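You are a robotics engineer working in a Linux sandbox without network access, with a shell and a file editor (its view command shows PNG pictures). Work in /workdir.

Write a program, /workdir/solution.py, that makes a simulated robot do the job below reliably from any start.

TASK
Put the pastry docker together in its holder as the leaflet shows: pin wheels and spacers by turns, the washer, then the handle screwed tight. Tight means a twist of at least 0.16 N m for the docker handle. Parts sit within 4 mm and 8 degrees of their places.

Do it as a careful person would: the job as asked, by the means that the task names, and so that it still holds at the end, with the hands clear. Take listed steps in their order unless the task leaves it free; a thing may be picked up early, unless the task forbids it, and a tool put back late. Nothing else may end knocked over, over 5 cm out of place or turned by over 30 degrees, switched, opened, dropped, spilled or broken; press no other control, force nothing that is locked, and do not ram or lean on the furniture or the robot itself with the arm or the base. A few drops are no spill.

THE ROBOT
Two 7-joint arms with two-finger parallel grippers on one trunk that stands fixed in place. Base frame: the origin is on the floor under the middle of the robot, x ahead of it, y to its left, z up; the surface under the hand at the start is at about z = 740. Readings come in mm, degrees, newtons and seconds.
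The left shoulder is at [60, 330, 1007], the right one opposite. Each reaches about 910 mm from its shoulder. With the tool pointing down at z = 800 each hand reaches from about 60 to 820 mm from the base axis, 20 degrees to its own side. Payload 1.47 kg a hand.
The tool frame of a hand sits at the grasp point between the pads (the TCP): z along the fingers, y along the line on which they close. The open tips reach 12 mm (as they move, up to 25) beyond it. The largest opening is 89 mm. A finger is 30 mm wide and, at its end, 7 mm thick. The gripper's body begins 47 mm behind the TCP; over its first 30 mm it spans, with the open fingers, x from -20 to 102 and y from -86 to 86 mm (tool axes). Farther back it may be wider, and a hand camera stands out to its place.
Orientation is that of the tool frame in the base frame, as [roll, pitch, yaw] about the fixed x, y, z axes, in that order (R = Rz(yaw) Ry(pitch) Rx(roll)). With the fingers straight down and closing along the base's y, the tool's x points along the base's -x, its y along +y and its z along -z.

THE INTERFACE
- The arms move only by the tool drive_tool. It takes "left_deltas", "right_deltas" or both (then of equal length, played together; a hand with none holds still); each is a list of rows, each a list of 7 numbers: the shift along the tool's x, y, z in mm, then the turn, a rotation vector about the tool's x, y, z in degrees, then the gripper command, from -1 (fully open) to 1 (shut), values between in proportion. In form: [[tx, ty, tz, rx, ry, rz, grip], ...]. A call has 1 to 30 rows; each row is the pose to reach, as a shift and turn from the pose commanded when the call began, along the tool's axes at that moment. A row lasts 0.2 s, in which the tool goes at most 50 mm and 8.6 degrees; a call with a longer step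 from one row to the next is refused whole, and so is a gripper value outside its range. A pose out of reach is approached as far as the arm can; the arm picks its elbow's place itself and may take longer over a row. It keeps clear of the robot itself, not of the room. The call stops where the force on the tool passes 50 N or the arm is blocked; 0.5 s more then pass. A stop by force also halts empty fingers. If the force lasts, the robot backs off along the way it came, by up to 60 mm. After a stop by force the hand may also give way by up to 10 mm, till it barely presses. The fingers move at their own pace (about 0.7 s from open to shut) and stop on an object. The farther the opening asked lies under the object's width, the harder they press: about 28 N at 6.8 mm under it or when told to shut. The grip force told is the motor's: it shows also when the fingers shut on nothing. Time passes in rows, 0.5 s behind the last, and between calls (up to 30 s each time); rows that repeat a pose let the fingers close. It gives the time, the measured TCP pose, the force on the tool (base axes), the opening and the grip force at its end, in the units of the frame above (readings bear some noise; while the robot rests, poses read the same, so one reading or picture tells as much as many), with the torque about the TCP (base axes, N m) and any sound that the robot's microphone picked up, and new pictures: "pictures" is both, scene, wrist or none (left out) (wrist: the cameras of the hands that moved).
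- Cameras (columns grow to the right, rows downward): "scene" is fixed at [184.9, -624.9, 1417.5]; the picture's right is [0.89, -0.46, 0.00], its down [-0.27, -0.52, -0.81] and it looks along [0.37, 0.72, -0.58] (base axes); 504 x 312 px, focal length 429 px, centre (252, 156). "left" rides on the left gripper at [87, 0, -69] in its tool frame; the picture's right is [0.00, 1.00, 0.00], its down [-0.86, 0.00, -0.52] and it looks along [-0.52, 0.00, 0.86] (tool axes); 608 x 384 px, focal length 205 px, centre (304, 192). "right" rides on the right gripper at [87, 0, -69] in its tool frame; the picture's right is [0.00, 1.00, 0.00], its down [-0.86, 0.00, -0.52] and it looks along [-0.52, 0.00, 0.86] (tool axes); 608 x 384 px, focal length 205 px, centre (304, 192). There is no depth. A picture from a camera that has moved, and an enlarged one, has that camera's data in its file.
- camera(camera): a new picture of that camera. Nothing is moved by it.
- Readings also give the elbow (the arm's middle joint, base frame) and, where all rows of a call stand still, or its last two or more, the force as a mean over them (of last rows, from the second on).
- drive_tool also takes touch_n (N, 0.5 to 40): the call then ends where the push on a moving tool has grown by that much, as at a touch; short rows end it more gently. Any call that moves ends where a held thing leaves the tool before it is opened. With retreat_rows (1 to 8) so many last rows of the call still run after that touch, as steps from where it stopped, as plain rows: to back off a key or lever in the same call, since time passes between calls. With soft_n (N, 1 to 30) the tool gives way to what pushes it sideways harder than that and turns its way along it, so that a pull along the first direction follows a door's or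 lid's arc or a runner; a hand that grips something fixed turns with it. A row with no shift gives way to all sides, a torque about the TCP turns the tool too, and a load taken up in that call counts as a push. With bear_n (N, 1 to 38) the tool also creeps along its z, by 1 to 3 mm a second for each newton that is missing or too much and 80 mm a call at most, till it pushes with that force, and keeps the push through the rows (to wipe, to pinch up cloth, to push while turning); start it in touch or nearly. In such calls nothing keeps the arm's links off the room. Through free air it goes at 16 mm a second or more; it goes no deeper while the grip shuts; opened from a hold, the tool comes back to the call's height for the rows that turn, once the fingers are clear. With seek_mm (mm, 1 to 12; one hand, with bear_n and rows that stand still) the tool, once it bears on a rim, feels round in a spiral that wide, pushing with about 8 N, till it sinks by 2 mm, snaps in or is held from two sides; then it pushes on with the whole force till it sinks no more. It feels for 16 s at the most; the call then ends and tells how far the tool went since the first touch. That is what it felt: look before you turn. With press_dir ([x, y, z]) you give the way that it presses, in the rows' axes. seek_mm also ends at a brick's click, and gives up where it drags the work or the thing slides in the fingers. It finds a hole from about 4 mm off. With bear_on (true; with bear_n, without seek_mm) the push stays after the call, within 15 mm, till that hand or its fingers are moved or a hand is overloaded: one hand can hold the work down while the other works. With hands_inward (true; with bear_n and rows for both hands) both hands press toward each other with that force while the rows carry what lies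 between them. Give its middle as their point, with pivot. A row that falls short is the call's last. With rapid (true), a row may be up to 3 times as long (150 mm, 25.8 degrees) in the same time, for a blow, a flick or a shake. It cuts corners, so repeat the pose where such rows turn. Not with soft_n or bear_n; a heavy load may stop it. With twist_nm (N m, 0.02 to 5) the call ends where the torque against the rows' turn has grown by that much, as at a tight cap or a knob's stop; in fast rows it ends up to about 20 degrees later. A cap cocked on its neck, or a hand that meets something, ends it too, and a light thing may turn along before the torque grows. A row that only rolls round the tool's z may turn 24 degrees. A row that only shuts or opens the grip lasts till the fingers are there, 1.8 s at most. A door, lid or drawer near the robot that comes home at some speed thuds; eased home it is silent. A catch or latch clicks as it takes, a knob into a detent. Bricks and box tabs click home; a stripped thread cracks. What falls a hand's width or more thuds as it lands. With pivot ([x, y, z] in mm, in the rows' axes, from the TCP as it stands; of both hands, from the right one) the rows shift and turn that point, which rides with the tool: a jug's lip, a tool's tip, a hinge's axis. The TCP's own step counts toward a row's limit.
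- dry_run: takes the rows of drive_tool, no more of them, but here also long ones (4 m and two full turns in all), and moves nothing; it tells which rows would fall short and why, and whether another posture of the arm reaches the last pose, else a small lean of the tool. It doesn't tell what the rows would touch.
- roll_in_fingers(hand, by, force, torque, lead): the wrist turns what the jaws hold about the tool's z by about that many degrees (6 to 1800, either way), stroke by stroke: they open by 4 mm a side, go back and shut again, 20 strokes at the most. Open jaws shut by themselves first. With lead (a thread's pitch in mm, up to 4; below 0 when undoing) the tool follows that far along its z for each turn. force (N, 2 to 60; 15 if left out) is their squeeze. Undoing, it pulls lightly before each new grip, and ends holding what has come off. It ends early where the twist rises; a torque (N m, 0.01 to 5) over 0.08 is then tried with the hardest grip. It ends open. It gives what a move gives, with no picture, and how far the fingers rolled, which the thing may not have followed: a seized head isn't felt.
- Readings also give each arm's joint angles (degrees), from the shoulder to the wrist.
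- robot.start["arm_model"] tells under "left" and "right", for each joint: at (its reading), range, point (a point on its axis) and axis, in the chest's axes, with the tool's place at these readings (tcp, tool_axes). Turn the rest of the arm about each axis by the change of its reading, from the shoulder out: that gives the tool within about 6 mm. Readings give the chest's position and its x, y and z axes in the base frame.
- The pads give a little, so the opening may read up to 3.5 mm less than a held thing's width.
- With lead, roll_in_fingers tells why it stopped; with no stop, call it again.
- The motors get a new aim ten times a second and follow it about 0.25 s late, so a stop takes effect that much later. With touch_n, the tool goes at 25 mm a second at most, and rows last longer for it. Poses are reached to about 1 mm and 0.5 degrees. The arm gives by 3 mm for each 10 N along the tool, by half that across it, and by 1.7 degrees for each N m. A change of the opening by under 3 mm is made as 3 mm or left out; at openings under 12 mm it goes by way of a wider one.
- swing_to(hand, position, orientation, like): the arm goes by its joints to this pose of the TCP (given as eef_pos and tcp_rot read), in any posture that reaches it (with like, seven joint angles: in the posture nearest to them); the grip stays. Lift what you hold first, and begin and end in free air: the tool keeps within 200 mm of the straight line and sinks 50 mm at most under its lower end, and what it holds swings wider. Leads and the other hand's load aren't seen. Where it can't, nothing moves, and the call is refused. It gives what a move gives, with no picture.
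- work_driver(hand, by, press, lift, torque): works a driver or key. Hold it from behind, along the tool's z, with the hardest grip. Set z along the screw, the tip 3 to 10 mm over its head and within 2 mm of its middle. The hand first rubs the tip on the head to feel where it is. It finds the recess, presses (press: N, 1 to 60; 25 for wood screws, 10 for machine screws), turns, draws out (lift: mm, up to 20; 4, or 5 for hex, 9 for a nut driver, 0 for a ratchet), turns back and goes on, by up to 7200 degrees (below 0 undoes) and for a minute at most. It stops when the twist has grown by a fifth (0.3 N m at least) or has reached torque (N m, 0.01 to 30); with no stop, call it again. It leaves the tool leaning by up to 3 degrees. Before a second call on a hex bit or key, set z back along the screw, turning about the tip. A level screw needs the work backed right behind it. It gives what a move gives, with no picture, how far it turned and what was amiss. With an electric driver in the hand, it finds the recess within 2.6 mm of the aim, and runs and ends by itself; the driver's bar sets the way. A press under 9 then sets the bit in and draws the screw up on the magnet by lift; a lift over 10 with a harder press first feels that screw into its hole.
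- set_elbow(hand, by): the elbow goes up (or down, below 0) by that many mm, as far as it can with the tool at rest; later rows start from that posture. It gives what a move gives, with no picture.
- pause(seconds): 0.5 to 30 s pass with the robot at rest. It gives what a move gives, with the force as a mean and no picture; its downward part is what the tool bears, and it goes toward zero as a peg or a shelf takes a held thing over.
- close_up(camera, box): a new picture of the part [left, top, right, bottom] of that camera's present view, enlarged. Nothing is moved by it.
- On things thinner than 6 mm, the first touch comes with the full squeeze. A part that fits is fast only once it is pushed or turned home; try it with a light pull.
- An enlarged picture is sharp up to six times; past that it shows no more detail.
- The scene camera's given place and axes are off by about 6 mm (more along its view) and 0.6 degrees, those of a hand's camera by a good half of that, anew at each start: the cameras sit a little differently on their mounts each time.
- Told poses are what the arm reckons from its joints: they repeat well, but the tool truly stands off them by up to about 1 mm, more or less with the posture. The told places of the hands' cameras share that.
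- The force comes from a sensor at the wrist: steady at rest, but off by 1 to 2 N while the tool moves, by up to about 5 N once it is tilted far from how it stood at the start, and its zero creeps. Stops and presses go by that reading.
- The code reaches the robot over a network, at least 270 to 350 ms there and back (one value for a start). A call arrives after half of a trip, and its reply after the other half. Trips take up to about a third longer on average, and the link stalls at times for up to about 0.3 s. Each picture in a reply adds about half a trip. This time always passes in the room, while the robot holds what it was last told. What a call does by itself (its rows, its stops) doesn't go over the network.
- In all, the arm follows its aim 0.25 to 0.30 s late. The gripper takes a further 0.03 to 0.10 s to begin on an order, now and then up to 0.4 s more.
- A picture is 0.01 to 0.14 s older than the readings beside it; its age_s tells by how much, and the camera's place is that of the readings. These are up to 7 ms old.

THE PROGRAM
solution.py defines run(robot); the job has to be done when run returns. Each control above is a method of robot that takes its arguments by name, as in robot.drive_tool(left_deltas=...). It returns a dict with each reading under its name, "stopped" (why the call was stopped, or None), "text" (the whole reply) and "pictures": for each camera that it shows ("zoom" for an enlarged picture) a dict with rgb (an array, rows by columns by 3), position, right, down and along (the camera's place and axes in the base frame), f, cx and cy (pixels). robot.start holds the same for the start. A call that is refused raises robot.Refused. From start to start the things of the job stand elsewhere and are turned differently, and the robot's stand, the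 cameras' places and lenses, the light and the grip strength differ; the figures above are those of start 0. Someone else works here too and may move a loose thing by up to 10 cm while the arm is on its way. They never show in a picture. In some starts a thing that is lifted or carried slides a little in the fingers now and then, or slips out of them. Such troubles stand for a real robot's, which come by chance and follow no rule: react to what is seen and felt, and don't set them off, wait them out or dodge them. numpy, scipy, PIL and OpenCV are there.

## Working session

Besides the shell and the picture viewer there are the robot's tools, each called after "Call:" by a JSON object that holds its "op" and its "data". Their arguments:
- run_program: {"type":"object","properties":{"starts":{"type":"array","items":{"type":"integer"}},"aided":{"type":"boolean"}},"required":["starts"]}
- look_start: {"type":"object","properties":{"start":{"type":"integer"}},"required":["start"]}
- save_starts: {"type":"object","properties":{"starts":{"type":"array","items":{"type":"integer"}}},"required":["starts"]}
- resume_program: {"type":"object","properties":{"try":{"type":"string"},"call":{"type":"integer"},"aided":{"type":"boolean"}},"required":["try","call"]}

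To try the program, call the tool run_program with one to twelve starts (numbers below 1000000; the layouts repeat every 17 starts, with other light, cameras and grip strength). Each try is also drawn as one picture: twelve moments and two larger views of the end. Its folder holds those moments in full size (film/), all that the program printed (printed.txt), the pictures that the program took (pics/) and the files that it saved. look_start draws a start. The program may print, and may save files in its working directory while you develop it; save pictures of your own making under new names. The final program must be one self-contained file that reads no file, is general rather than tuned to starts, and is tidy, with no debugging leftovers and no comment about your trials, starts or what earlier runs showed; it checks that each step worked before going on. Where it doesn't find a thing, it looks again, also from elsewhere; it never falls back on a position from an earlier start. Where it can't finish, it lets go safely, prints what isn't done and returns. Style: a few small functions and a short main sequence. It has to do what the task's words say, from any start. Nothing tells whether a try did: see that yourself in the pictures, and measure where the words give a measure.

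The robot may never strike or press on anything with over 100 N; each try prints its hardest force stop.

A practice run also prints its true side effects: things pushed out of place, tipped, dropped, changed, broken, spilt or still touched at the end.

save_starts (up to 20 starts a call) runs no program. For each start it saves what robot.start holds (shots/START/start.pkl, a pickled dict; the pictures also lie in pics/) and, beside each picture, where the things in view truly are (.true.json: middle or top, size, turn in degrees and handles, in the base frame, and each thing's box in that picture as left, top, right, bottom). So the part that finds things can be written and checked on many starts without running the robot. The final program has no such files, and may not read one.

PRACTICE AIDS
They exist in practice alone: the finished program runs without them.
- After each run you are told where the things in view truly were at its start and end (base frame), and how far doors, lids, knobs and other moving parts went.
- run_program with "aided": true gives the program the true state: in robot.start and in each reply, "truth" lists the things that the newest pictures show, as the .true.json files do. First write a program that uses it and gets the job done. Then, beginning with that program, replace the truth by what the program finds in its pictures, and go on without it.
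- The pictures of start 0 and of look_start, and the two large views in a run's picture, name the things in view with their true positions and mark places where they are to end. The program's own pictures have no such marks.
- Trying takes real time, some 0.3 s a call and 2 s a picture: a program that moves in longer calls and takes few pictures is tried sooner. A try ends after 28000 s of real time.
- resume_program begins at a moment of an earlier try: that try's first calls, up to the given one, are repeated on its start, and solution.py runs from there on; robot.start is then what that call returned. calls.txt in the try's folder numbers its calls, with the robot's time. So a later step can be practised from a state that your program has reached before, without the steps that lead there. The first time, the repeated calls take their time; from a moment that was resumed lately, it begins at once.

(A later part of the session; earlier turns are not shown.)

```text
[312 532s]   recognise handle [ 569.3 -238.8  766. ] -> handle [ 572.5 -247.8  793.9] tilt 1.2 az 115 match 0.67 err [ 2.5 -2.8  2.9] truetilt 0
[312 532s]   plan right (270, 0, 0)
[319 548s]   take True [ 570.8 -246.2  804.3] gap 27.2 handle [ 570.9 -246.1  791.8] tilt 1.0 az 139 match 0.63 err [ 0.9 -1.1  0.8] truetilt 0
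[320 550s]   pick True gap 27.2
[321 550s]   inspect True gap 27.2 handle [ 571.  -246.2  816.9] tilt 1.2 az 144 match 0.49 err [ 0.  -0.2  0.9] truetilt 0 [ 0.   0.2 12.1]
[324 555s]   inspect True gap 27.2 handle [590.7 -11.6 987.2] tilt 0.2 az 178 match 0.46 err [ 0.7 -0.6  0.2] truetilt 1 [-0.8  0.3 12.3]
[325 555s]   axle True axle [590.8 -20.6 932. ] tilt 1.5 az -172 match 0.72 err [ 0.8 -0.6 88. ] truetilt 0
[328 562s]     drive_tool right [591.9, -22.3, 974.5] gap 27.2 ['stopped in row 11 (right hand): the force on the tool changed by as much as was asked; the commanded pose now ']
[328 562s]   put_on True [591.9 -22.3 974.5]
[329 622s]     roll_in_fingers right [593.4, -22.5, 971.9] gap 40.8 ['fingers rolled: 940.0', 'strokes: 6']
[330 675s]     roll_in_fingers right [591.2, -21.4, 969.7] gap 40.4 ['fingers rolled: 496.0', 'strokes: 6', 'stopped: the twist at the wrist rose to the torque asked for']
[332 679s]   screw True
[334 681s]   on_axle True handle [590.7 -21.3 956.5] tilt 1.0 az 134 match 0.68 err [ 0.7 -1.3 -0.5] truetilt 0
The pastry docker is put together and its handle is tight.

start 48: the program ran to its end; ended at 719 s after 337 calls; force stops 0; side effects: none; picture: runs/010_start48/film.png
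truly, at the start (base frame, mm): pin wheel middle [675.0, 145.0, 767.0], turned -90.0 degrees; spacer middle [505.0, -180.0, 764.0], turned -90.0 degrees; pin wheel middle [675.0, 45.0, 767.0], turned -83.0 degrees; spacer middle [505.0, -245.0, 764.0], turned -90.0 degrees; pin wheel middle [585.0, 145.0, 767.0], turned -76.0 degrees; spacer middle [575.0, -180.0, 764.0], turned -90.0 degrees; pin wheel middle [585.0, 45.0, 767.0], turned -69.0 degrees; spacer middle [575.0, -245.0, 764.0], turned -90.0 degrees; pin wheel middle [502.0, 95.0, 767.0], turned -62.0 degrees; brass washer middle [655.0, -180.0, 764.0], turned -90.0 degrees; docker handle middle [671.0, -251.0, 768.0], turned -120.0 degrees; docker axle middle [590.0, -70.0, 844.0], turned -90.0 degrees; green prep board middle [590.0, -70.0, 770.0], turned -90.0 degrees
truly, at the end (base frame, mm): pin wheel middle [591.0, -70.0, 891.0], turned -92.0 degrees; pin wheel middle [590.0, -70.0, 832.0], turned -89.0 degrees; pin wheel middle [590.0, -70.0, 911.0], turned -78.0 degrees; pin wheel middle [591.0, -70.0, 852.0], turned -60.0 degrees; spacer middle [590.0, -70.0, 901.0], turned -93.0 degrees; pin wheel middle [590.0, -70.0, 871.0], turned -66.0 degrees; brass washer middle [591.0, -70.0, 917.0], turned -92.0 degrees; docker handle middle [590.0, -70.0, 957.0], turned -21.0 degrees; docker axle middle [590.0, -70.0, 844.0], turned -92.0 degrees; green prep board middle [590.0, -70.0, 770.0], turned -90.0 degrees
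handle [ 571.7 -292.7  767.9] tilt 89.0 az -90 match 0.61 err [ 0.7 -1.7 -0.1] truetilt 89
[285 504s]   plan right (np.float64(89.66668994167954), -50, 0)
[293 529s]   take True [ 571.  -309.4  784.5] gap 27.5 handle [ 570.7 -290.9  768.8] tilt 88.9 az -90 match 0.68 err [-0.3  0.1  0.8] truetilt 89
[294 530s]   pick True gap 27.5
[295 530s]   inspect True gap 27.5 handle [ 571.2 -290.5  793.7] tilt 91.2 az -89 match 0.51 err [0.2 0.5 0.7] truetilt 89 [ 0.1  0.5 24.2]
[295 530s]   put_on False [ 570.7 -309.   809.2]
[299 541s]   spot [ -20. -223. -177.]
[300 541s]   inspect True gap 27.5 handle [ 570.4 -209.6  950. ] tilt 41.6 az 92 match 0.48 err [0.4 0.4 0. ] truetilt 39 [-1.3 -0.2 24.7]
[303 548s]   inspect True gap 27.5 handle [ 569.9 -291.4  813.2] tilt 3.7 az 82 match 0.47 err [0.9 2.6 0.2] truetilt 3 [-2.7 -0.1 26.5]
[305 553s]     drive_tool right [571.0, -312.3, 809.0] gap 27.5 ['stopped in row 11 (right hand): the force on the tool changed by as much as was asked; the commanded pose now ']
[307 557s]   set_down [ 571.1 -354.9  851.7]
[313 565s]   recognise handle [ 568.7 -282.8  766. ] -> handle [ 571.9 -292.   794.1] tilt 0.8 az 100 match 0.65 err [ 0.9 -2.   3.1] truetilt 0
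[313 565s]   plan right (270, 0, 0)
[320 583s]   take True [ 571.1 -290.6  803.5] gap 27.3 handle [ 571.4 -290.5  791.3] tilt 0.5 az 121 match 0.66 err [ 0.4 -0.5  0.3] truetilt 0
[321 585s]   pick True gap 27.3
[322 585s]   inspect True gap 27.3 handle [ 571.5 -288.1  815.6] tilt 3.7 az 95 match 0.52 err [ 0.5  1.9 -1.4] truetilt 0 [-2.3 -0.  13.4]
[325 590s]   inspect True gap 27.3 handle [589.9 -62.  987.1] tilt 0.3 az 179 match 0.50 err [-0.1  2.  -0.9] truetilt 4 [-2.2  0.2 13.1]
[326 590s]   axle True axle [590.7 -70.4 932. ] tilt 0.4 az 131 match 0.71 err [ 0.7 -0.4 88. ] truetilt 0
[329 598s]     drive_tool right [590.6, -73.8, 973.9] gap 27.3 ['stopped in row 11 (right hand): the force on the tool changed by as much as was asked; the commanded pose now ']
[329 598s]   put_on True [590.6 -73.8 973.9]
[330 660s]     roll_in_fingers right [592.0, -73.4, 971.4] gap 40.0 ['fingers rolled: 940.0', 'strokes: 6']
[331 708s]     roll_in_fingers right [592.7, -72.1, 969.3] gap 40.8 ['fingers rolled: 496.0', 'strokes: 5', 'stopped: the twist at the wrist rose to the torque asked for']
[333 712s]   screw True
[335 714s]   on_axle True handle [591.1 -70.6 956.1] tilt 0.9 az 113 match 0.67 err [ 1.1 -0.6 -0.9] truetilt 0
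The pastry docker is put together and its handle is tight.

start 49: the program ran to its end; ended at 822 s after 372 calls; force stops 0; side effects: none; picture: runs/010_start49/film.png
truly, at the start (base frame, mm): pin wheel middle [675.0, 295.0, 767.0], turned -90.0 degrees; spacer middle [505.0, -30.0, 764.0], turned -90.0 degrees; pin wheel middle [675.0, 195.0, 767.0], turned -83.0 degrees; spacer middle [505.0, -95.0, 764.0], turned -90.0 degrees; pin wheel middle [585.0, 295.0, 767.0], turned -76.0 degrees; spacer middle [575.0, -30.0, 764.0], turned -90.0 degrees; pin wheel middle [585.0, 195.0, 767.0], turned -69.0 degrees; spacer middle [575.0, -95.0, 764.0], turned -90.0 degrees; pin wheel middle [502.0, 245.0, 767.0], turned -62.0 degrees; brass washer middle [655.0, -30.0, 764.0], turned -90.0 degrees; docker handle middle [661.0, -76.0, 769.0], turned 32.0 degrees; docker axle middle [590.0, 80.0, 844.0], turned -90.0 degrees; green prep board middle [590.0, 80.0, 770.0], turned -90.0 degrees
truly, at the end (base frame, mm): pin wheel middle [590.0, 80.0, 891.0], turned -91.0 degrees; pin wheel middle [590.0, 79.0, 832.0], turned -91.0 degrees; pin wheel middle [590.0, 80.0, 911.0], turned -77.0 degrees; pin wheel middle [590.0, 80.0, 852.0], turned -74.0 degrees; spacer middle [590.0, 80.0, 901.0], turned -115.0 degrees; pin wheel middle [590.0, 80.0, 871.0], turned -63.0 degrees; brass washer middle [590.0, 80.0, 917.0], turned -91.0 degrees; docker handle middle [590.0, 80.0, 957.0], turned -118.0 degrees; docker axle middle [590.0, 80.0, 844.0], turned -91.0 degrees; green prep board middle [590.0, 80.0, 770.0], turned -90.0 degrees
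 0.8] truetilt 89 [-0.1  0.1 24.3]
[322 593s]   put_on False [ 570.7 -159.9  809.6]
[326 604s]   spot [ -20. -223. -177.]
[327 604s]   inspect True gap 27.6 handle [571.6 -58.5 951. ] tilt 41.4 az 91 match 0.54 err [0.6 0.5 1. ] truetilt 39 [-1.  -1.6 24.5]
[330 610s]   inspect True gap 27.6 handle [ 569.5 -142.4  813.3] tilt 0.2 az 128 match 0.52 err [0.5 0.6 0.3] truetilt 3 [-1.6 -0.4 25.5]
[332 616s]     drive_tool right [569.4, -161.1, 810.1] gap 27.6 ['stopped in row 11 (right hand): the force on the tool changed by as much as was asked; the commanded pose now ']
[334 619s]   set_down [ 569.6 -200.4  855.1]
[340 626s]   recognise handle [ 567.6 -132.9  766. ] -> handle [ 570.4 -142.   793.1] tilt 0.5 az 116 match 0.69 err [ 1.4 -1.   2.1] truetilt 0
[340 626s]   plan right (270, 0, 0)
[347 644s]   take True [ 570.  -141.8  805.3] gap 27.3 handle [ 570.  -141.8  792.7] tilt 0.1 az 158 match 0.64 err [ 1.  -0.8  1.7] truetilt 0
[348 645s]   pick True gap 27.3
[349 645s]   inspect True gap 27.3 handle [ 571.2 -142.2  817.3] tilt 0.4 az 162 match 0.51 err [ 0.2 -0.2  1.3] truetilt 0 [ 0.1 -1.2 12.9]
[352 652s]   inspect True gap 27.3 handle [591.9  84.8 988.5] tilt 1.0 az -153 match 0.50 err [ 0.9 -0.2  1.5] truetilt 1 [ 3.4 -1.5 11.6]
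[353 652s]   axle True axle [590.7  80.4 932. ] tilt 0.7 az -102 match 0.64 err [ 0.7  0.4 88. ] truetilt 0
[356 660s]     drive_tool right [589.9, 83.7, 974.5] gap 27.3 ['stopped in row 11 (right hand): the force on the tool changed by as much as was asked; the commanded pose now ']
[356 660s]   put_on True [589.9  83.7 974.5]
[357 721s]     roll_in_fingers right [590.9, 79.2, 971.4] gap 40.8 ['fingers rolled: 930.0', 'strokes: 6']
[358 768s]     roll_in_fingers right [591.4, 81.0, 969.9] gap 40.5 ['fingers rolled: 494.0', 'strokes: 5', 'stopped: the twist at the wrist rose to the torque asked for']
[360 772s]   screw True
[362 774s]   on_axle True handle [590.6  78.9 958.5] tilt 0.2 az 176 match 0.69 err [ 0.6 -1.1  1.5] truetilt 0
[365 793s]     roll_in_fingers right [592.0, 79.0, 976.1] gap 41.1 ['fingers rolled: -200.0', 'strokes: 2']
[365 793s]   RETAKE True
[366 811s]     roll_in_fingers right [590.6, 80.3, 975.9] gap 41.1 ['fingers rolled: 206.0', 'strokes: 3', 'stopped: the twist at the wrist rose to the torque asked for']
[368 814s]   screw True
[370 816s]   on_axle True handle [590.5  78.9 958. ] tilt 0.3 az 150 match 0.70 err [ 0.5 -1.1  1. ] truetilt 0
The pastry docker is put together and its handle is tight.

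start 50: the program ran to its end; ended at 684 s after 322 calls; force stops 0; side effects: none; picture: runs/010_start50/film.png
truly, at the start (base frame, mm): pin wheel middle [675.0, 195.0, 767.0], turned -90.0 degrees; spacer middle [505.0, -130.0, 764.0], turned -90.0 degrees; pin wheel middle [675.0, 95.0, 767.0], turned -83.0 degrees; spacer middle [505.0, -195.0, 764.0], turned -90.0 degrees; pin wheel middle [585.0, 195.0, 767.0], turned -76.0 degrees; spacer middle [575.0, -130.0, 764.0], turned -90.0 degrees; pin wheel middle [585.0, 95.0, 767.0], turned -69.0 degrees; spacer middle [575.0, -195.0, 764.0], turned -90.0 degrees; pin wheel middle [502.0, 145.0, 767.0], turned -62.0 degrees; brass washer middle [655.0, -130.0, 764.0], turned -90.0 degrees; docker handle middle [659.0, -211.0, 768.0], turned -37.0 degrees; docker axle middle [590.0, -20.0, 844.0], turned -90.0 degrees
truly, at the end (base frame, mm): pin wheel middle [588.0, -20.0, 871.0], turned -93.0 degrees; pin wheel middle [588.0, -20.0, 832.0], turned -81.0 degrees; pin wheel middle [588.0, -20.0, 911.0], turned -78.0 degrees; pin wheel middle [588.0, -20.0, 852.0], turned -64.0 degrees; spacer middle [588.0, -20.0, 901.0], turned -93.0 degrees; pin wheel middle [588.0, -20.0, 891.0], turned -63.0 degrees; brass washer middle [588.0, -20.0, 917.0], turned -93.0 degrees; docker handle middle [587.0, -20.0, 957.0], turned -25.0 degrees; docker axle middle [587.0, -20.0, 844.0], turned -92.0 degrees
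le [ 570.8 -242.7  768.4] tilt 88.7 az -91 match 0.64 err [-1.2 -0.7  0.4] truetilt 89
[270 473s]   plan right (np.float64(89.15667009447242), -50, 0)
[278 496s]   take True [ 574.  -260.1  785.1] gap 27.5 handle [ 573.8 -241.4  770. ] tilt 89.0 az -91 match 0.68 err [1.8 0.6 2. ] truetilt 89
[279 498s]   pick True gap 27.5
[280 498s]   inspect True gap 27.5 handle [ 575.4 -241.4  794.7] tilt 91.1 az -89 match 0.52 err [ 1.4 -0.4  1.7] truetilt 89 [ 0.2  1.2 24.5]
[280 498s]   put_on False [ 573.9 -260.3  810.3]
[284 509s]   spot [ -20. -222. -177.]
[285 509s]   inspect True gap 27.5 handle [ 570.1 -159.1  950. ] tilt 41.2 az 91 match 0.47 err [-0.9 -0.1  1. ] truetilt 39 [-1.4  0.5 24.3]
[288 515s]   inspect True gap 27.5 handle [ 570.5 -242.2  812.9] tilt 0.3 az 113 match 0.47 err [-0.5  0.8  0.9] truetilt 2 [-1.2  1.1 25.8]
[290 520s]     drive_tool right [572.6, -260.5, 810.9] gap 27.5 ['stopped in row 10 (right hand): the force on the tool changed by as much as was asked; the commanded pose now ']
[292 523s]   set_down [ 572.9 -300.1  856.2]
[298 531s]   recognise handle [ 567.  -233.5  766. ] -> handle [ 570.6 -243.1  794.7] tilt 0.6 az 76 match 0.67 err [-1.4 -1.1  3.7] truetilt 0
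[298 531s]   plan right (270, 0, 0)
[305 549s]   take True [ 571.4 -242.1  805.5] gap 27.2 handle [ 571.  -242.5  792.4] tilt 0.3 az 74 match 0.62 err [-1.  -0.5  1.4] truetilt 0
[306 550s]   pick True gap 27.2
[307 550s]   inspect True gap 27.2 handle [ 570.7 -243.3  818.2] tilt 0.9 az 168 match 0.49 err [-0.3 -1.3  1.2] truetilt 1 [ 0.5  0.5 12.2]
[310 556s]   inspect True gap 27.2 handle [591.   -9.7 985.8] tilt 3.0 az 85 match 0.51 err [ 0.   1.3 -0.2] truetilt 0 [-1.5  0.3 14.5]
[311 556s]   axle True axle [587.5 -20.6 932. ] tilt 1.4 az -78 match 0.71 err [-0.5 -0.6 88. ] truetilt 0
[314 564s]     drive_tool right [589.1, -23.6, 975.8] gap 27.2 ['stopped in row 11 (right hand): the force on the tool changed by as much as was asked; the commanded pose now ']
[314 564s]   put_on True [589.1 -23.6 975.8]
[315 624s]     roll_in_fingers right [588.9, -23.4, 972.2] gap 40.0 ['fingers rolled: 940.0', 'strokes: 6']
[316 673s]     roll_in_fingers right [590.4, -23.2, 969.5] gap 41.6 ['fingers rolled: 497.0', 'strokes: 5', 'stopped: the twist at the wrist rose to the torque asked for']
[318 677s]   screw True
[320 679s]   on_axle True handle [587.7 -20.5 957.5] tilt 0.7 az 86 match 0.58 err [ 0.7 -0.5  0.5] truetilt 0
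The pastry docker is put together and its handle is tight.
```

```bash
cd /workdir && for s in 35 38 40 41 42 43 44 45 47 48 49 50; do echo "== $s"; sed '/RING 10/q' runs/010_start$s/printed.txt | grep -E "False|None|SHORT|TAMP|REFUSED|set_down|sound|left the|slip|out of reach" | cut -c1-210 | head -14; done
```

```text
== 35
== 38
== 40
== 41
[153 264s]   recognise handle [835.6 -24.7 766. ] -> None
== 42
== 43
== 44
== 45
== 47
[181 307s]   recognise handle [ 649.5 -136.8  766. ] -> None
== 48
== 49
== 50
```

```bash
cd /workdir && cat dev/stats.py; python dev/stats.py 010
```

```text
import sys,re,glob,numpy as np
from collections import defaultdict
S=defaultdict(list)
for f in sorted(sum([glob.glob(f'/workdir/runs/{r}_start*/printed.txt') for r in sys.argv[1:]],[])):
    for l in open(f):
        m=re.search(r'\]\s+(recognise|take|inspect|axle|on_axle) (.*?)(pin wheel|spacer|washer|handle|axle) \[([^\]]*)\] tilt ([\d.]+) az \S+ match ([\d.-]+) (?:err \[([^\]]*)\] truetilt (\d+))?',l)
        if m:
            e=np.array(m[7].split(),float) if m[7] else np.zeros(3)
            if m[1]=='axle': e[2]=0
            ok=np.linalg.norm(e)<12
            S[m[1],m[3],ok].append([float(m[6]),*e,float(m[5])-float(m[8] or m[5])])
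np.set_printoptions(precision=2,suppress=True,linewidth=200)
for k in sorted(S):
    a=np.array(S[k]); print('%-34s n=%3d match min %.2f med %.2f max %.2f'%(k,len(a),a[:,0].min(),np.median(a[:,0]),a[:,0].max()),'mean',a[:,1:].mean(0),'maxabs',np.abs(a[:,1:]).max(0))
('axle', 'axle', np.True_)         n=145 match min 0.35 med 0.61 max 0.75 mean [0.15 0.17 0.   0.59] maxabs [1.8 6.1 0.  2.3]
('inspect', 'handle', np.False_)   n=  1 match min 0.00 med 0.00 max 0.00 mean [ 0.3  2.6 26.5  0. ] maxabs [ 0.3  2.6 26.5  0. ]
('inspect', 'handle', np.True_)    n= 78 match min 0.46 med 0.51 max 0.60 mean [0.17 0.07 0.48 0.69] maxabs [2.7 3.2 2.6 5.2]
('inspect', 'pin wheel', np.True_) n= 60 match min 0.37 med 0.42 max 0.48 mean [0.11 0.98 0.21 0.21] maxabs [1.7 2.2 1.7 1.1]
('inspect', 'spacer', np.True_)    n= 48 match min 0.66 med 0.78 max 0.82 mean [ 0.13  0.2  -0.19 -0.09] maxabs [1.  1.6 1.8 1.2]
('inspect', 'washer', np.True_)    n= 13 match min 0.70 med 0.83 max 0.85 mean [ 0.16  0.49 -0.42  0.71] maxabs [1.1 2.4 1.8 1.7]
('on_axle', 'handle', np.True_)    n= 13 match min 0.47 med 0.67 max 0.71 mean [ 0.47 -0.4   0.04  0.84] maxabs [1.1 2.4 2.2 3. ]
('on_axle', 'pin wheel', np.True_) n= 60 match min 0.38 med 0.42 max 0.46 mean [-0.05  1.37  0.94  0.64] maxabs [1.8 3.4 2.5 1.6]
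('on_axle', 'spacer', np.True_)    n= 48 match min 0.49 med 0.56 max 0.61 mean [ 0.31 -0.15 -0.01  0.75] maxabs [1.4 2.7 1.8 1.8]
('on_axle', 'washer', np.True_)    n= 12 match min 0.51 med 0.58 max 0.64 mean [ 0.29 -0.06  0.48  0.81] maxabs [0.9 2.  1.4 1.5]
('recognise', 'handle', np.False_) n=  6 match min 0.47 med 0.62 max 0.79 mean [62.03 85.13  9.47 17.93] maxabs [158.8  95.5  20.8  63. ]
('recognise', 'handle', np.True_)  n= 90 match min 0.54 med 0.64 max 0.72 mean [ 0.29 -0.87  2.03  0.64] maxabs [2.9 4.1 4.6 4.6]
('recognise', 'pin wheel', np.False_) n=  1 match min 0.53 med 0.53 max 0.53 mean [ -1.4  -3.3 -11.5   0. ] maxabs [ 1.4  3.3 11.5  0. ]
('recognise', 'pin wheel', np.True_) n= 59 match min 0.47 med 0.52 max 0.57 mean [-0.26  1.18  1.78  0.16] maxabs [ 2.9  4.5 11.4  1.1]
('recognise', 'spacer', np.True_)  n= 48 match min 0.53 med 0.62 max 0.68 mean [ 0.82 -0.57  0.16  0.41] maxabs [2.8 5.1 7.9 5.4]
('recognise', 'washer', np.True_)  n= 12 match min 0.63 med 0.72 max 0.74 mean [ 1.41  1.35 -2.72  0.  ] maxabs [3.3 3.5 3.8 0. ]
('take', 'handle', np.True_)       n= 32 match min 0.59 med 0.66 max 0.71 mean [ 0.3  -0.06  0.96  0.18] maxabs [2.3 3.  3.  1.4]
('take', 'pin wheel', np.True_)    n= 60 match min 0.45 med 0.50 max 0.55 mean [0.03 1.19 0.98 0.39] maxabs [1.6 2.3 2.7 0.8]
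('take', 'spacer', np.True_)       n= 48 match min 0.59 med 0.76 max 0.79 mean [ 0.18 -0.74  0.81  0.47] maxabs [1.3 2.4 2.7 1.6]
('take', 'washer', np.True_)       n= 12 match min 0.69 med 0.77 max 0.79 mean [ 0.29 -0.08 -0.03  0.08] maxabs [1.3 1.7 1.6 1. ]
```

```bash
cd /workdir && sed -n '/RING 10/,$p' runs/010_start49/printed.txt | cut -c1-220 | head -40; echo; for s in 43 47 48; do echo == $s; grep -E "RING|plan|pick|set_down" runs/010_start$s/printed.txt | awk '{printf "%s ", $0} /RING/{print ""}' | sed 's/np.float64//g; s/  */ /g' | cut -c1-260; echo; done
```

```text
[239 420s] RING 10 washer cpu 67
[244 423s]   recognise handle [652.6 -72.9 766. ] -> handle [655.5 -80.6 769.2] tilt 88.3 az 127 match 0.62 err [0.5 0.4 1.2] truetilt 89
[244 423s]   plan right (np.float64(127.42530499742978), 0, 0)
[252 448s]   take True [654.  -80.2 781.6] gap 27.3 handle [653.9 -80.2 769.3] tilt 89.0 az 127 match 0.68 err [-1.1  0.8  1.3] truetilt 89
[253 449s]   pick True gap 27.3
[254 449s]   inspect True gap 27.3 handle [654.8 -79.2 794.2] tilt 88.7 az 129 match 0.60 err [-1.2  1.8  1.2] truetilt 89 [-0.1  1.1 12.3]
[254 449s]   put_on False [653.8 -79.8 806.5]
[258 461s]   spot [ -20. -223. -177.]
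[259 461s]   inspect True gap 27.3 handle [570.7 -59.3 962.8] tilt 88.5 az -88 match 0.51 err [ 0.7 -1.3  0.8] truetilt 88 [-0.8 -0.1 12.5]
[262 467s]   inspect True gap 27.3 handle [ 570.7 -143.4  792.1] tilt 89.8 az -90 match 0.56 err [ 0.7 -1.4  1.1] truetilt 90 [-0.2  0.4 13.4]
[264 473s]     drive_tool right [571.8, -143.5, 781.8] gap 27.3 ['stopped in row 12 (right hand): the force on the tool changed by as much as was asked; the commanded pose now ']
[266 476s]   set_down [ 570.9 -145.4  841.7]
[272 482s]   recognise handle [ 571.6 -146.9  766. ] -> handle [ 572.2 -142.4  767.9] tilt 89.0 az -90 match 0.63 err [ 1.2 -0.4 -0.1] truetilt 89
[272 482s]   plan right (np.float64(89.7539446718653), -50, 0)
[280 505s]   take True [ 570.7 -159.9  784.4] gap 27.6 handle [ 571.  -141.3  769.1] tilt 88.8 az -90 match 0.66 err [-0.   0.7  1.1] truetilt 89
[281 507s]     drive_tool right [570.9, -159.9, 809.7] gap 0.0 ['stopped in row 4 (right hand): the held thing left the tool; the commanded pose is now the measured one']
[283 511s]   pick False gap 40.5
[291 524s]   recognise handle [ 571.6 -144.9  766. ] -> handle [ 571.7 -140.3  767.2] tilt 90.0 az -87 match 0.61 err [ 0.7 -0.3 -0.8] truetilt 89
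[291 524s]   plan right (np.float64(92.52151886035185), -50, 0)
[299 547s]   take True [ 571.2 -158.8  785. ] gap 27.6 handle [ 570.3 -139.9  769.1] tilt 89.0 az -88 match 0.67 err [-0.7  0.1  1.1] truetilt 89
[300 549s]   pick True gap 27.6
[301 549s]   inspect True gap 27.6 handle [ 570.3 -139.4  794.5] tilt 89.0 az -88 match 0.00 err [ 0.3  2.6 26.5] truetilt 89 [-0.1 -0.  24.7]
[301 549s]   put_on False [ 570.9 -158.3  810.4]
[302 552s]     drive_tool right [570.7, -158.8, 818.1] gap 0.0 ['stopped in row 1 (right hand): the held thing left the tool; the commanded pose is now the measured one']
[303 552s]   spot [ -20. -210. -177.]
[303 552s]   inspect False gap 0.0  
[305 556s]   set_down [ 572.  -204.9  856.3]
[312 567s]   recognise handle [ 571.6 -146.9  766. ] -> handle [ 571.5 -142.   767.9] tilt 89.1 az -87 match 0.62 err [ 1.5 -0.  -0.1] truetilt 89
[312 567s]   plan right (np.float64(93.2155374973312), -50, 0)
[320 591s]   take True [ 570.8 -159.7  785.3] gap 27.6 handle [ 570.1 -141.5  769.5] tilt 88.9 az -87 match 0.66 err [0.1 0.5 1.5] truetilt 89
[321 593s]   pick True gap 27.6
[322 593s]   inspect True gap 27.6 handle [ 569.7 -141.4  793.8] tilt 91.4 az -86 match 0.56 err [-0.3 -0.4  0.8] truetilt 89 [-0.1  0.1 24.3]
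[322 593s]   put_on False [ 570.7 -159.9  809.6]
[326 604s]   spot [ -20. -223. -177.]
[327 604s]   inspect True gap 27.6 handle [571.6 -58.5 951. ] tilt 41.4 az 91 match 0.54 err [0.6 0.5 1. ] truetilt 39 [-1.  -1.6 24.5]
[330 610s]   inspect True gap 27.6 handle [ 569.5 -142.4  813.3] tilt 0.2 az 128 match 0.52 err [0.5 0.6 0.3] truetilt 3 [-1.6 -0.4 25.5]
[332 616s]     drive_tool right [569.4, -161.1, 810.1] gap 27.6 ['stopped in row 11 (right hand): the force on the tool changed by as much as was asked; the commanded pose now ']
[334 619s]   set_down [ 569.6 -200.4  855.1]
[340 626s]   recognise handle [ 567.6 -132.9  766. ] -> handle [ 570.4 -142.   793.1] tilt 0.5 az 116 match 0.69 err [ 1.4 -1.   2.1] truetilt 0
[340 626s]   plan right (270, 0, 0)

== 43
[17 26s] plan left (90, 16, 0) [24 42s] pick True gap 56.0 [36 63s] RING 1 pin wheel cpu 9 
[39 65s] plan right (270, 0, 0) [46 79s] pick True gap 23.6 [58 98s] RING 2 spacer cpu 13 
[61 100s] plan left (90, 16, 0) [68 116s] pick True gap 56.4 [80 138s] RING 3 pin wheel cpu 20 
[84 140s] plan right (270, 0, 0) [91 156s] pick True gap 24.0 [103 177s] RING 4 spacer cpu 26 
[106 178s] plan left (90, 16, 0) [113 194s] pick True gap 56.8 [125 216s] RING 5 pin wheel cpu 33 
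[128 217s] plan right (270, 0, 0) [135 233s] pick True gap 24.0 [147 252s] RING 6 spacer cpu 37 
[150 254s] plan left (90, 16, 0) [157 271s] pick True gap 56.8 [169 294s] RING 7 pin wheel cpu 43 
[173 295s] plan right (270, 0, 0) [180 312s] pick True gap 24.0 [192 330s] RING 8 spacer cpu 49 
[195 331s] plan left (90, 16, 0) [202 347s] pick True gap 54.8 [214 367s] RING 9 pin wheel cpu 55 
[218 368s] plan right (270, 0, 0) [225 386s] pick True gap 29.6 [237 403s] RING 10 washer cpu 61 
[242 406s] plan right ((96.93398360153718), -50, 0) [246 421s] pick False gap 41.2 [254 436s] plan right ((96.95189604961968), -50, 0) [258 452s] pick False gap 40.8 [266 465s] plan right ((96.90811266268881), -50, 0) [270 483s] pick False gap 40.8 [278 497s] 

== 47
[17 26s] plan left (90, 0, 0) [24 43s] pick True gap 56.8 [36 62s] RING 1 pin wheel cpu 10 
[41 64s] plan right (165, 0, 0) [49 90s] pick True gap 23.2 [62 116s] RING 2 spacer cpu 18 
[65 117s] plan left (90, 0, 0) [72 134s] pick True gap 56.8 [84 155s] RING 3 pin wheel cpu 25 
[89 156s] plan right (270, 0, 0) [96 174s] pick True gap 24.0 [108 193s] RING 4 spacer cpu 33 
[111 194s] plan left (90, 0, 0) [118 211s] pick True gap 56.0 [130 230s] RING 5 pin wheel cpu 40 
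[135 231s] plan right (270, 0, 0) [142 250s] pick True gap 24.0 [154 269s] RING 6 spacer cpu 48 
[157 270s] plan left (90, 0, 0) [164 287s] pick True gap 56.4 [176 306s] RING 7 pin wheel cpu 55 
[181 307s] plan right (270, 0, 0) [188 326s] pick True gap 24.0 [200 343s] RING 8 spacer cpu 63 
[203 344s] plan left (90, 0, 0) [210 360s] pick True gap 54.8 [222 380s] RING 9 pin wheel cpu 69 
[227 381s] plan right (255, 0, 6) [234 401s] pick True gap 27.6 [253 426s] RING 10 washer cpu 78 
[258 429s] plan right ((9.742258066469303), 0, 0) [266 448s] pick True gap 27.2 [278 471s] set_down [ 569.8 -247.4 841.4] [284 477s] plan right ((89.4680385121569), -50, 0) [293 501s] pick True gap 27.6 [306 526s] set_down [ 571.4 -300.7 856.9] [312 532s] plan

== 48
[17 28s] plan left (90, 8, 0) [24 47s] pick True gap 56.4 [36 68s] RING 1 pin wheel cpu 9 
[40 70s] plan right (270, 0, 0) [47 87s] pick True gap 24.0 [59 107s] RING 2 spacer cpu 15 
[62 108s] plan left (90, 8, 0) [69 124s] pick True gap 55.9 [81 146s] RING 3 pin wheel cpu 22 
[85 147s] plan right (270, 0, 0) [92 164s] pick True gap 24.0 [104 184s] RING 4 spacer cpu 28 
[107 185s] plan left (90, 8, 0) [114 203s] pick True gap 56.7 [126 226s] RING 5 pin wheel cpu 35 
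[130 227s] plan right (270, 0, 0) [137 246s] pick True gap 24.0 [149 266s] RING 6 spacer cpu 41 
[152 268s] plan left (90, 8, 0) [159 285s] pick True gap 56.7 [171 306s] RING 7 pin wheel cpu 48 
[175 307s] plan right (270, 0, 0) [182 324s] pick True gap 24.0 [194 343s] RING 8 spacer cpu 53 
[197 344s] plan left (90, 8, 0) [204 362s] pick True gap 54.8 [216 383s] RING 9 pin wheel cpu 60 
[220 384s] plan right (270, 0, 0) [227 403s] pick True gap 29.7 [239 422s] RING 10 washer cpu 66 
[244 425s] plan right ((-27.984006634315463), 0, 0) [252 444s] pick False gap 41.6 [259 454s] plan right ((-28.168244959689424), -25, -20) [267 475s] pick True gap 25.9 [279 496s] set_down [ 570.8 -241.9 841.1] [285 504s] plan right ((89.66668994167954), -50, 
```

```bash
cd /workdir && grep -E "axle True|axle False" runs/010_start50/printed.txt | cut -c1-150; grep -E "axle (True|False)" runs/010_start*/printed.txt | grep -E "err \[ *-?[0-9.]+ +-?[3-9]\." | cut -c1-190; grep -hE "recognise handle" runs/010_start*/printed.txt | grep -E "err \[ *-?[0-9]{2,}" | cut -c1-200; grep -E "inspect True.*match 0.00" runs/010_start*/printed.txt | cut -c1-220
```

```text
[14 26s]   axle True axle [589.2 -14.9 932. ] tilt 0.6 az 81 match 0.66 err [-0.8  5.1 88. ] truetilt 0
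[28 52s]   axle True axle [589.7 -18.8 932. ] tilt 0.3 az -75 match 0.62 err [-0.3  1.2 88. ] truetilt 0
[35 65s]   on_axle True pin wheel [589.6 -18.4 831.6] tilt 0.4 az 153 match 0.42 err [-0.4  1.6 -0.4] truetilt 0
[51 91s]   axle True axle [589.9 -20.8 932. ] tilt 0.2 az 62 match 0.51 err [-0.1 -0.8 88. ] truetilt 0
[58 104s]   on_axle True spacer [589.8 -21.2 842.6] tilt 0.8 az -117 match 0.55 err [-0.2 -1.2  0.6] truetilt 0
[73 128s]   axle True axle [589.8 -19.1 932. ] tilt 0.1 az -37 match 0.70 err [-0.2  0.9 88. ] truetilt 0
[80 142s]   on_axle True pin wheel [589.5 -17.6 852.4] tilt 0.2 az 164 match 0.42 err [-0.5  2.4  0.4] truetilt 0
[96 167s]   axle True axle [589.7 -20.4 932. ] tilt 0.2 az 11 match 0.58 err [-0.3 -0.4 88. ] truetilt 0
[103 180s]   on_axle True spacer [589.9 -20.2 862.6] tilt 1.3 az -86 match 0.56 err [-0.1 -0.2  0.6] truetilt 0
[118 207s]   axle True axle [589.4 -19.  932. ] tilt 0.5 az -88 match 0.67 err [-0.6  1.  88. ] truetilt 0
[125 222s]   on_axle True pin wheel [589.4 -18.2 871.2] tilt 0.6 az 126 match 0.43 err [-0.6  1.8 -0.8] truetilt 0
[141 247s]   axle True axle [590.1 -20.3 932. ] tilt 0.4 az 47 match 0.53 err [ 0.1 -0.3 88. ] truetilt 0
[148 260s]   on_axle True spacer [589.6 -21.  882.5] tilt 0.7 az -109 match 0.57 err [-0.4 -1.   0.5] truetilt 0
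[163 285s]   axle True axle [589.8 -19.1 932. ] tilt 0.4 az 17 match 0.64 err [-0.2  0.9 88. ] truetilt 0
[170 299s]   on_axle True pin wheel [589.4 -18.  891.9] tilt 0.1 az -127 match 0.42 err [-0.6  3.  -0.1] truetilt 0
[186 324s]   axle True axle [589.9 -20.5 932. ] tilt 1.1 az 78 match 0.45 err [-0.1 -0.5 88. ] truetilt 0
[193 336s]   on_axle True spacer [589.7 -21.4 902.3] tilt 0.8 az -114 match 0.60 err [-0.3 -1.4  1.3] truetilt 0
[208 362s]   axle True axle [589.9 -19.1 932. ] tilt 0.8 az -3 match 0.62 err [-0.1  0.9 88. ] truetilt 0
[215 375s]   on_axle True pin wheel [589.9 -17.5 911.4] tilt 0.1 az -61 match 0.42 err [-1.1  2.5  0.4] truetilt 0
[231 401s]   axle True axle [590.  -20.5 932. ] tilt 0.7 az 136 match 0.40 err [-0.  -0.5 88. ] truetilt 0
[238 412s]   on_axle True washer [590.1 -20.2 918.1] tilt 0.6 az -84 match 0.60 err [ 0.1 -0.2  1.1] truetilt 0
[311 556s]   axle True axle [587.5 -20.6 932. ] tilt 1.4 az -78 match 0.71 err [-0.5 -0.6 88. ] truetilt 0
[320 679s]   on_axle True handle [587.7 -20.5 957.5] tilt 0.7 az 86 match 0.58 err [ 0.7 -0.5  0.5] truetilt 0
runs/010_start38/printed.txt:[14 26s]   axle True axle [590.5 -23.3 932. ] tilt 0.6 az -82 match 0.65 err [ 0.5 -3.3 88. ] truetilt 0
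runs/010_start44/printed.txt:[14 23s]   axle True axle [591.  -63.9 932. ] tilt 0.7 az 98 match 0.61 err [ 1.   6.1 88. ] truetilt 0
runs/010_start44/printed.txt:[80 139s]   on_axle True pin wheel [589.7 -67.  852.7] tilt 0.4 az 170 match 0.45 err [0.7 3.  0.7] truetilt 0
runs/010_start44/printed.txt:[125 214s]   on_axle True pin wheel [590.7 -66.6 872.7] tilt 0.5 az -173 match 0.44 err [0.7 3.4 0.7] truetilt 0
runs/010_start44/printed.txt:[215 366s]   on_axle True pin wheel [590.2 -66.8 911.5] tilt 0.4 az -129 match 0.42 err [0.2 3.2 0.5] truetilt 0
runs/010_start45/printed.txt:[14 24s]   axle True axle [589.2 -16.5 932. ] tilt 0.4 az 93 match 0.65 err [-0.8  3.5 88. ] truetilt 0
runs/010_start50/printed.txt:[14 26s]   axle True axle [589.2 -14.9 932. ] tilt 0.6 az 81 match 0.66 err [-0.8  5.1 88. ] truetilt 0
runs/010_start50/printed.txt:[170 299s]   on_axle True pin wheel [589.4 -18.  891.9] tilt 0.1 az -127 match 0.42 err [-0.6  3.  -0.1] truetilt 0
[221 371s]   recognise handle [ 792.  -145.5  766. ] -> handle [ 778.8 -157.5  787.5] tilt 130.9 az 47 match 0.79 err [158.8  85.5  18.5] truetilt 93
[221 382s]   recognise handle [ 788.8 -177.5  766. ] -> handle [ 787.9 -175.1  770.8] tilt 46.3 az -143 match 0.68 err [102.9  67.9   2.8] truetilt 89
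[41 64s]   recognise handle [ 650.6 -137.7  766. ] -> handle [ 651.2 -149.   788.8] tilt 143.9 az 70 match 0.47 err [25.2 81.  20.8] truetilt 89
[89 156s]   recognise handle [ 649.8 -135.3  766. ] -> handle [ 654.7 -139.2  774.1] tilt 26.0 az -109 match 0.51 err [28.7 90.8  6.1] truetilt 89
[135 231s]   recognise handle [ 650.6 -137.1  766. ] -> handle [ 652.6 -139.9  778. ] tilt 149.4 az 72 match 0.69 err [26.6 90.1 10. ] truetilt 89
[227 381s]   recognise handle [ 650.3 -138.3  766. ] -> handle [ 656.  -134.5  766.6] tilt 149.1 az 72 match 0.56 err [30.  95.5 -1.4] truetilt 89
runs/010_start49/printed.txt:[301 549s]   inspect True gap 27.6 handle [ 570.3 -139.4  794.5] tilt 89.0 az -88 match 0.00 err [ 0.3  2.6 26.5] truetilt 89 [-0.1 -0.  24.7]
```

```bash
cd /workdir && sed -n '/RING 10/,$p' runs/010_start43/printed.txt | cut -c1-250 | head -28; echo; sed -n '/RING 10/,$p' runs/010_start48/printed.txt | cut -c1-250 | head -14; echo; sed -n '/RING 10/,$p' runs/010_start50/printed.txt | cut -c1-200 | head -22; echo; sed -n '/RING 9/,/RING 10/p' runs/010_start47/printed.txt | cut -c1-220
```

```text
[237 403s] RING 10 washer cpu 61
[242 406s]   recognise handle [ 700.8 -356.6  766. ] -> handle [ 698.7 -351.6  768.1] tilt 88.5 az -83 match 0.58 err [-1.3  0.4  0.1] truetilt 89
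[242 406s]   plan right (np.float64(96.93398360153718), -50, 0)
[246 421s]     drive_tool right [704.3, -412.4, 832.9] gap 41.2 ['right hand out of reach, approached as far as the arm can: row 5 (row 5: the arm is stretched; short by 11.0 m']
[246 421s]     SHORT right [ 706.3 -414.4  821.2] [ 704.3 -412.4  832.9] turn off 0.3
[246 421s]   pick False gap 41.2
[254 436s]   recognise handle [ 700.8 -356.6  766. ] -> handle [ 698.9 -351.6  767.7] tilt 90.0 az -83 match 0.54 err [-1.1  0.4 -0.3] truetilt 89
[254 436s]   plan right (np.float64(96.95189604961968), -50, 0)
[258 452s]     drive_tool right [703.7, -413.4, 831.3] gap 40.8 ['right hand out of reach, approached as far as the arm can: row 5 (row 5: the arm is stretched; short by 11.0 m']
[258 452s]     SHORT right [ 706.6 -414.8  821.2] [ 703.7 -413.4  831.3] turn off 0.3
[258 452s]   pick False gap 40.8
[266 465s]   recognise handle [ 700.8 -355.6  766. ] -> handle [ 698.8 -351.6  768.6] tilt 88.2 az -83 match 0.57 err [-1.2  0.4  0.6] truetilt 89
[266 465s]   plan right (np.float64(96.90811266268881), -50, 0)
[270 483s]     drive_tool right [703.1, -413.1, 832.6] gap 40.8 ['right hand out of reach, approached as far as the arm can: row 5 (row 5: the arm is stretched; short by 11.0 m']
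[270 483s]     SHORT right [ 706.4 -414.   821.3] [ 703.1 -413.1  832.6] turn off 0.2
[270 483s]   pick False gap 40.8
[278 497s]   recognise handle [ 700.8 -356.6  766. ] -> handle [ 698.7 -352.   768.9] tilt 88.0 az -83 match 0.59 err [-1.3  0.   0.9] truetilt 89
[278 497s]   plan right (np.float64(97.06488414036396), -50, 0)
[282 514s]     drive_tool right [700.7, -411.1, 840.3] gap 41.2 ['right hand out of reach, approached as far as the arm can: row 5 (row 5: the arm is stretched; short by 21.0 m']
[282 514s]     SHORT right [ 706.4 -414.3  821.6] [ 700.7 -411.1  840.3] turn off 0.5
[282 514s]   pick False gap 41.2
[290 528s]   recognise handle [ 700.8 -356.6  766. ] -> handle [ 698.9 -351.9  767.8] tilt 88.5 az -83 match 0.59 err [-1.1  0.1 -0.2] truetilt 89
[290 528s]   plan right (np.float64(97.00504022438919), -50, 0)
[294 544s]     drive_tool right [701.0, -413.1, 839.5] gap 41.6 ['right hand out of reach, approached as far as the arm can: row 5 (row 5: the arm is stretched; short by 21.0 m']
[294 544s]     SHORT right [ 706.7 -415.   821.2] [ 701.  -413.1  839.5] turn off 0.5
[294 544s]   pick False gap 41.6
[302 559s]   recognise handle [ 700.8 -356.6  766. ] -> handle [ 698.7 -351.9  768.7] tilt 87.7 az -83 match 0.58 err [-1.3  0.1  0.7] truetilt 89
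[302 559s]   plan right (np.float64(96.83972567234994), -50, 0)

[239 422s] RING 10 washer cpu 66
[244 425s]   recognise handle [ 679.7 -254.8  766. ] -> handle [ 671.9 -253.7  771.7] tilt 91.8 az -28 match 0.66 err [ 0.9 -2.7  3.7] truetilt 89
[244 425s]   plan right (np.float64(-27.984006634315463), 0, 0)
[250 442s]     drive_tool right [674.2, -251.6, 788.6] gap 41.6 ['stopped in row 10 (right hand): the force on the tool changed by as much as was asked; the commanded pose now ']
[252 444s]   pick False gap 41.6
[259 454s]   recognise handle [ 679.7 -254.8  766. ] -> handle [ 672.2 -253.4  771.3] tilt 91.2 az -28 match 0.65 err [ 1.2 -2.4  3.3] truetilt 89
[259 454s]   plan right (np.float64(-28.168244959689424), -25, -20)
[266 473s]   take True [ 647.8 -238.5  784.4] gap 25.9 handle [ 672.7 -251.6  768.5] tilt 90.1 az -29 match 0.65 err [ 1.7 -0.6  0.5] truetilt 89
[267 475s]   pick True gap 25.9
[268 475s]   inspect True gap 25.9 handle [ 672.8 -250.7  793.1] tilt 90.2 az -29 match 0.59 err [1.8 0.3 0.1] truetilt 89 [18.8 -0.8 26.8]
[268 475s]   put_on False [ 647.7 -237.6  809.6]
[271 481s]   spot [ -20. -222. -177.]
[272 481s]   inspect True gap 25.9 handle [ 571.8 -228.6  947.7] tilt 115.3 az -90 match 0.60 err [ 0.8 -0.6 -1.3] truetilt 114 [18.  -0.6 27.6]
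[275 487s]   inspect True gap 25.9 handle [ 570.3 -293.2  791.8] tilt 87.9 az -90 match 0.59 err [ 0.3 -1.2  0.8] truetilt 88 [18.9  0.4 27.1]

[239 415s] RING 10 washer cpu 66
[244 417s]   recognise handle [ 663.  -204.5  766. ] -> handle [ 657.4 -212.4  771.2] tilt 90.0 az 54 match 0.66 err [-1.6 -1.4  3.2] truetilt 89
[244 417s]   plan right (np.float64(53.970906223694435), 0, 0)
[251 442s]   take True [ 663.5 -212.5  782.5] gap 31.2 handle [ 661.3 -210.4  769.8] tilt 88.5 az 54 match 0.64 err [2.3 0.6 1.8] truetilt 89
[252 444s]   pick True gap 27.5
[253 444s]   inspect True gap 27.5 handle [ 662.7 -210.6  793.2] tilt 91.2 az 54 match 0.56 err [2.7 0.4 1.2] truetilt 91 [ 0.7  1.1 13.9]
[253 444s]   put_on False [ 661.3 -210.5  807.1]
[256 452s]   spot [ -20. -224. -177.]
[257 452s]   inspect True gap 27.5 handle [ 570.  -160.2  960.3] tilt 91.5 az -90 match 0.53 err [-0.  -2.2  1.3] truetilt 91 [-0.6  0.2 14.5]
[260 458s]   inspect True gap 27.5 handle [ 570.3 -243.8  791.8] tilt 89.7 az -90 match 0.57 err [-0.7 -1.8  1.8] truetilt 90 [-0.1  1.  14.5]
[262 464s]     drive_tool right [571.1, -243.8, 784.1] gap 27.5 ['stopped in row 11 (right hand): the force on the tool changed by as much as was asked; the commanded pose now ']
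[264 467s]   set_down [ 570.7 -242.9  844.4]
[270 473s]   recognise handle [ 571.  -247.5  766. ] -> handle [ 570.8 -242.7  768.4] tilt 88.7 az -91 match 0.64 err [-1.2 -0.7  0.4] truetilt 89
[270 473s]   plan right (np.float64(89.15667009447242), -50, 0)
[278 496s]   take True [ 574.  -260.1  785.1] gap 27.5 handle [ 573.8 -241.4  770. ] tilt 89.0 az -91 match 0.68 err [1.8 0.6 2. ] truetilt 89
[279 498s]   pick True gap 27.5
[280 498s]   inspect True gap 27.5 handle [ 575.4 -241.4  794.7] tilt 91.1 az -89 match 0.52 err [ 1.4 -0.4  1.7] truetilt 89 [ 0.2  1.2 24.5]
[280 498s]   put_on False [ 573.9 -260.3  810.3]
[284 509s]   spot [ -20. -222. -177.]
[285 509s]   inspect True gap 27.5 handle [ 570.1 -159.1  950. ] tilt 41.2 az 91 match 0.47 err [-0.9 -0.1  1. ] truetilt 39 [-1.4  0.5 24.3]
[288 515s]   inspect True gap 27.5 handle [ 570.5 -242.2  812.9] tilt 0.3 az 113 match 0.47 err [-0.5  0.8  0.9] truetilt 2 [-1.2  1.1 25.8]
[290 520s]     drive_tool right [572.6, -260.5, 810.9] gap 27.5 ['stopped in row 10 (right hand): the force on the tool changed by as much as was asked; the commanded pose now ']

[222 380s] RING 9 pin wheel cpu 69
[225 381s]   recognise washer [ 659.9 -132.2  766. ] -> washer [ 658.3 -130.3  761.2] tilt 0.0 az 0 match 0.73 err [ 3.3 -0.3 -2.8] truetilt 0
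[226 381s]   recognise handle [ 636.3 -229.3  766. ] -> handle [ 628.5 -231.5  769.4] tilt 88.2 az 10 match 0.59 err [ 2.5 -1.5  1.4] truetilt 89
[227 381s]   recognise handle [ 650.3 -138.3  766. ] -> handle [ 656.  -134.5  766.6] tilt 149.1 az 72 match 0.56 err [30.  95.5 -1.4] truetilt 89
[227 381s]   plan right (255, 0, 6)
[233 399s]   take True [ 654.8 -136.5  780.6] gap 27.6 washer [ 655.6 -131.1  764.6] tilt 1.0 az 116 match 0.79 err [ 0.6 -1.1  0.6] truetilt 0
[234 401s]   pick True gap 27.6
[237 404s]   inspect True gap 27.6 washer [590.6  -7.6 950.2] tilt 2.7 az -92 match 0.71 err [ 0.6  2.4 -1.8] truetilt 1 [-9.9  0.5 19.1]
[238 404s]   axle True axle [590.3 -21.  932. ] tilt 0.9 az -175 match 0.37 err [ 0.3 -1.  88. ] truetilt 0
[241 410s]     drive_tool right [590.7, -29.8, 950.1] gap 27.6 ['stopped in row 4 (right hand): the force on the tool changed by as much as was asked; the commanded pose now l']
[244 412s]   inspect True gap 27.6 washer [591.1 -15.5 954.7] tilt 0.3 az -154 match 0.70 err [ 0.1  0.5 -0.3] truetilt 0 [-7.4 -0.2 17. ]
[245 412s]   axle True axle [590.3 -20.8 932. ] tilt 0.8 az -168 match 0.37 err [ 0.3 -0.8 88. ] truetilt 0
[248 418s]     drive_tool right [590.3, -27.3, 941.6] gap 27.6 ['stopped in row 6 (right hand): the force on the tool changed by as much as was asked; the commanded pose now l']
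[248 418s]   put_on True [590.3 -27.3 941.6]
[252 423s]   on_axle True washer [590.9 -22.  918.4] tilt 0.6 az -138 match 0.51 err [ 0.9 -2.   1.4] truetilt 0
[253 426s] RING 10 washer cpu 78
```

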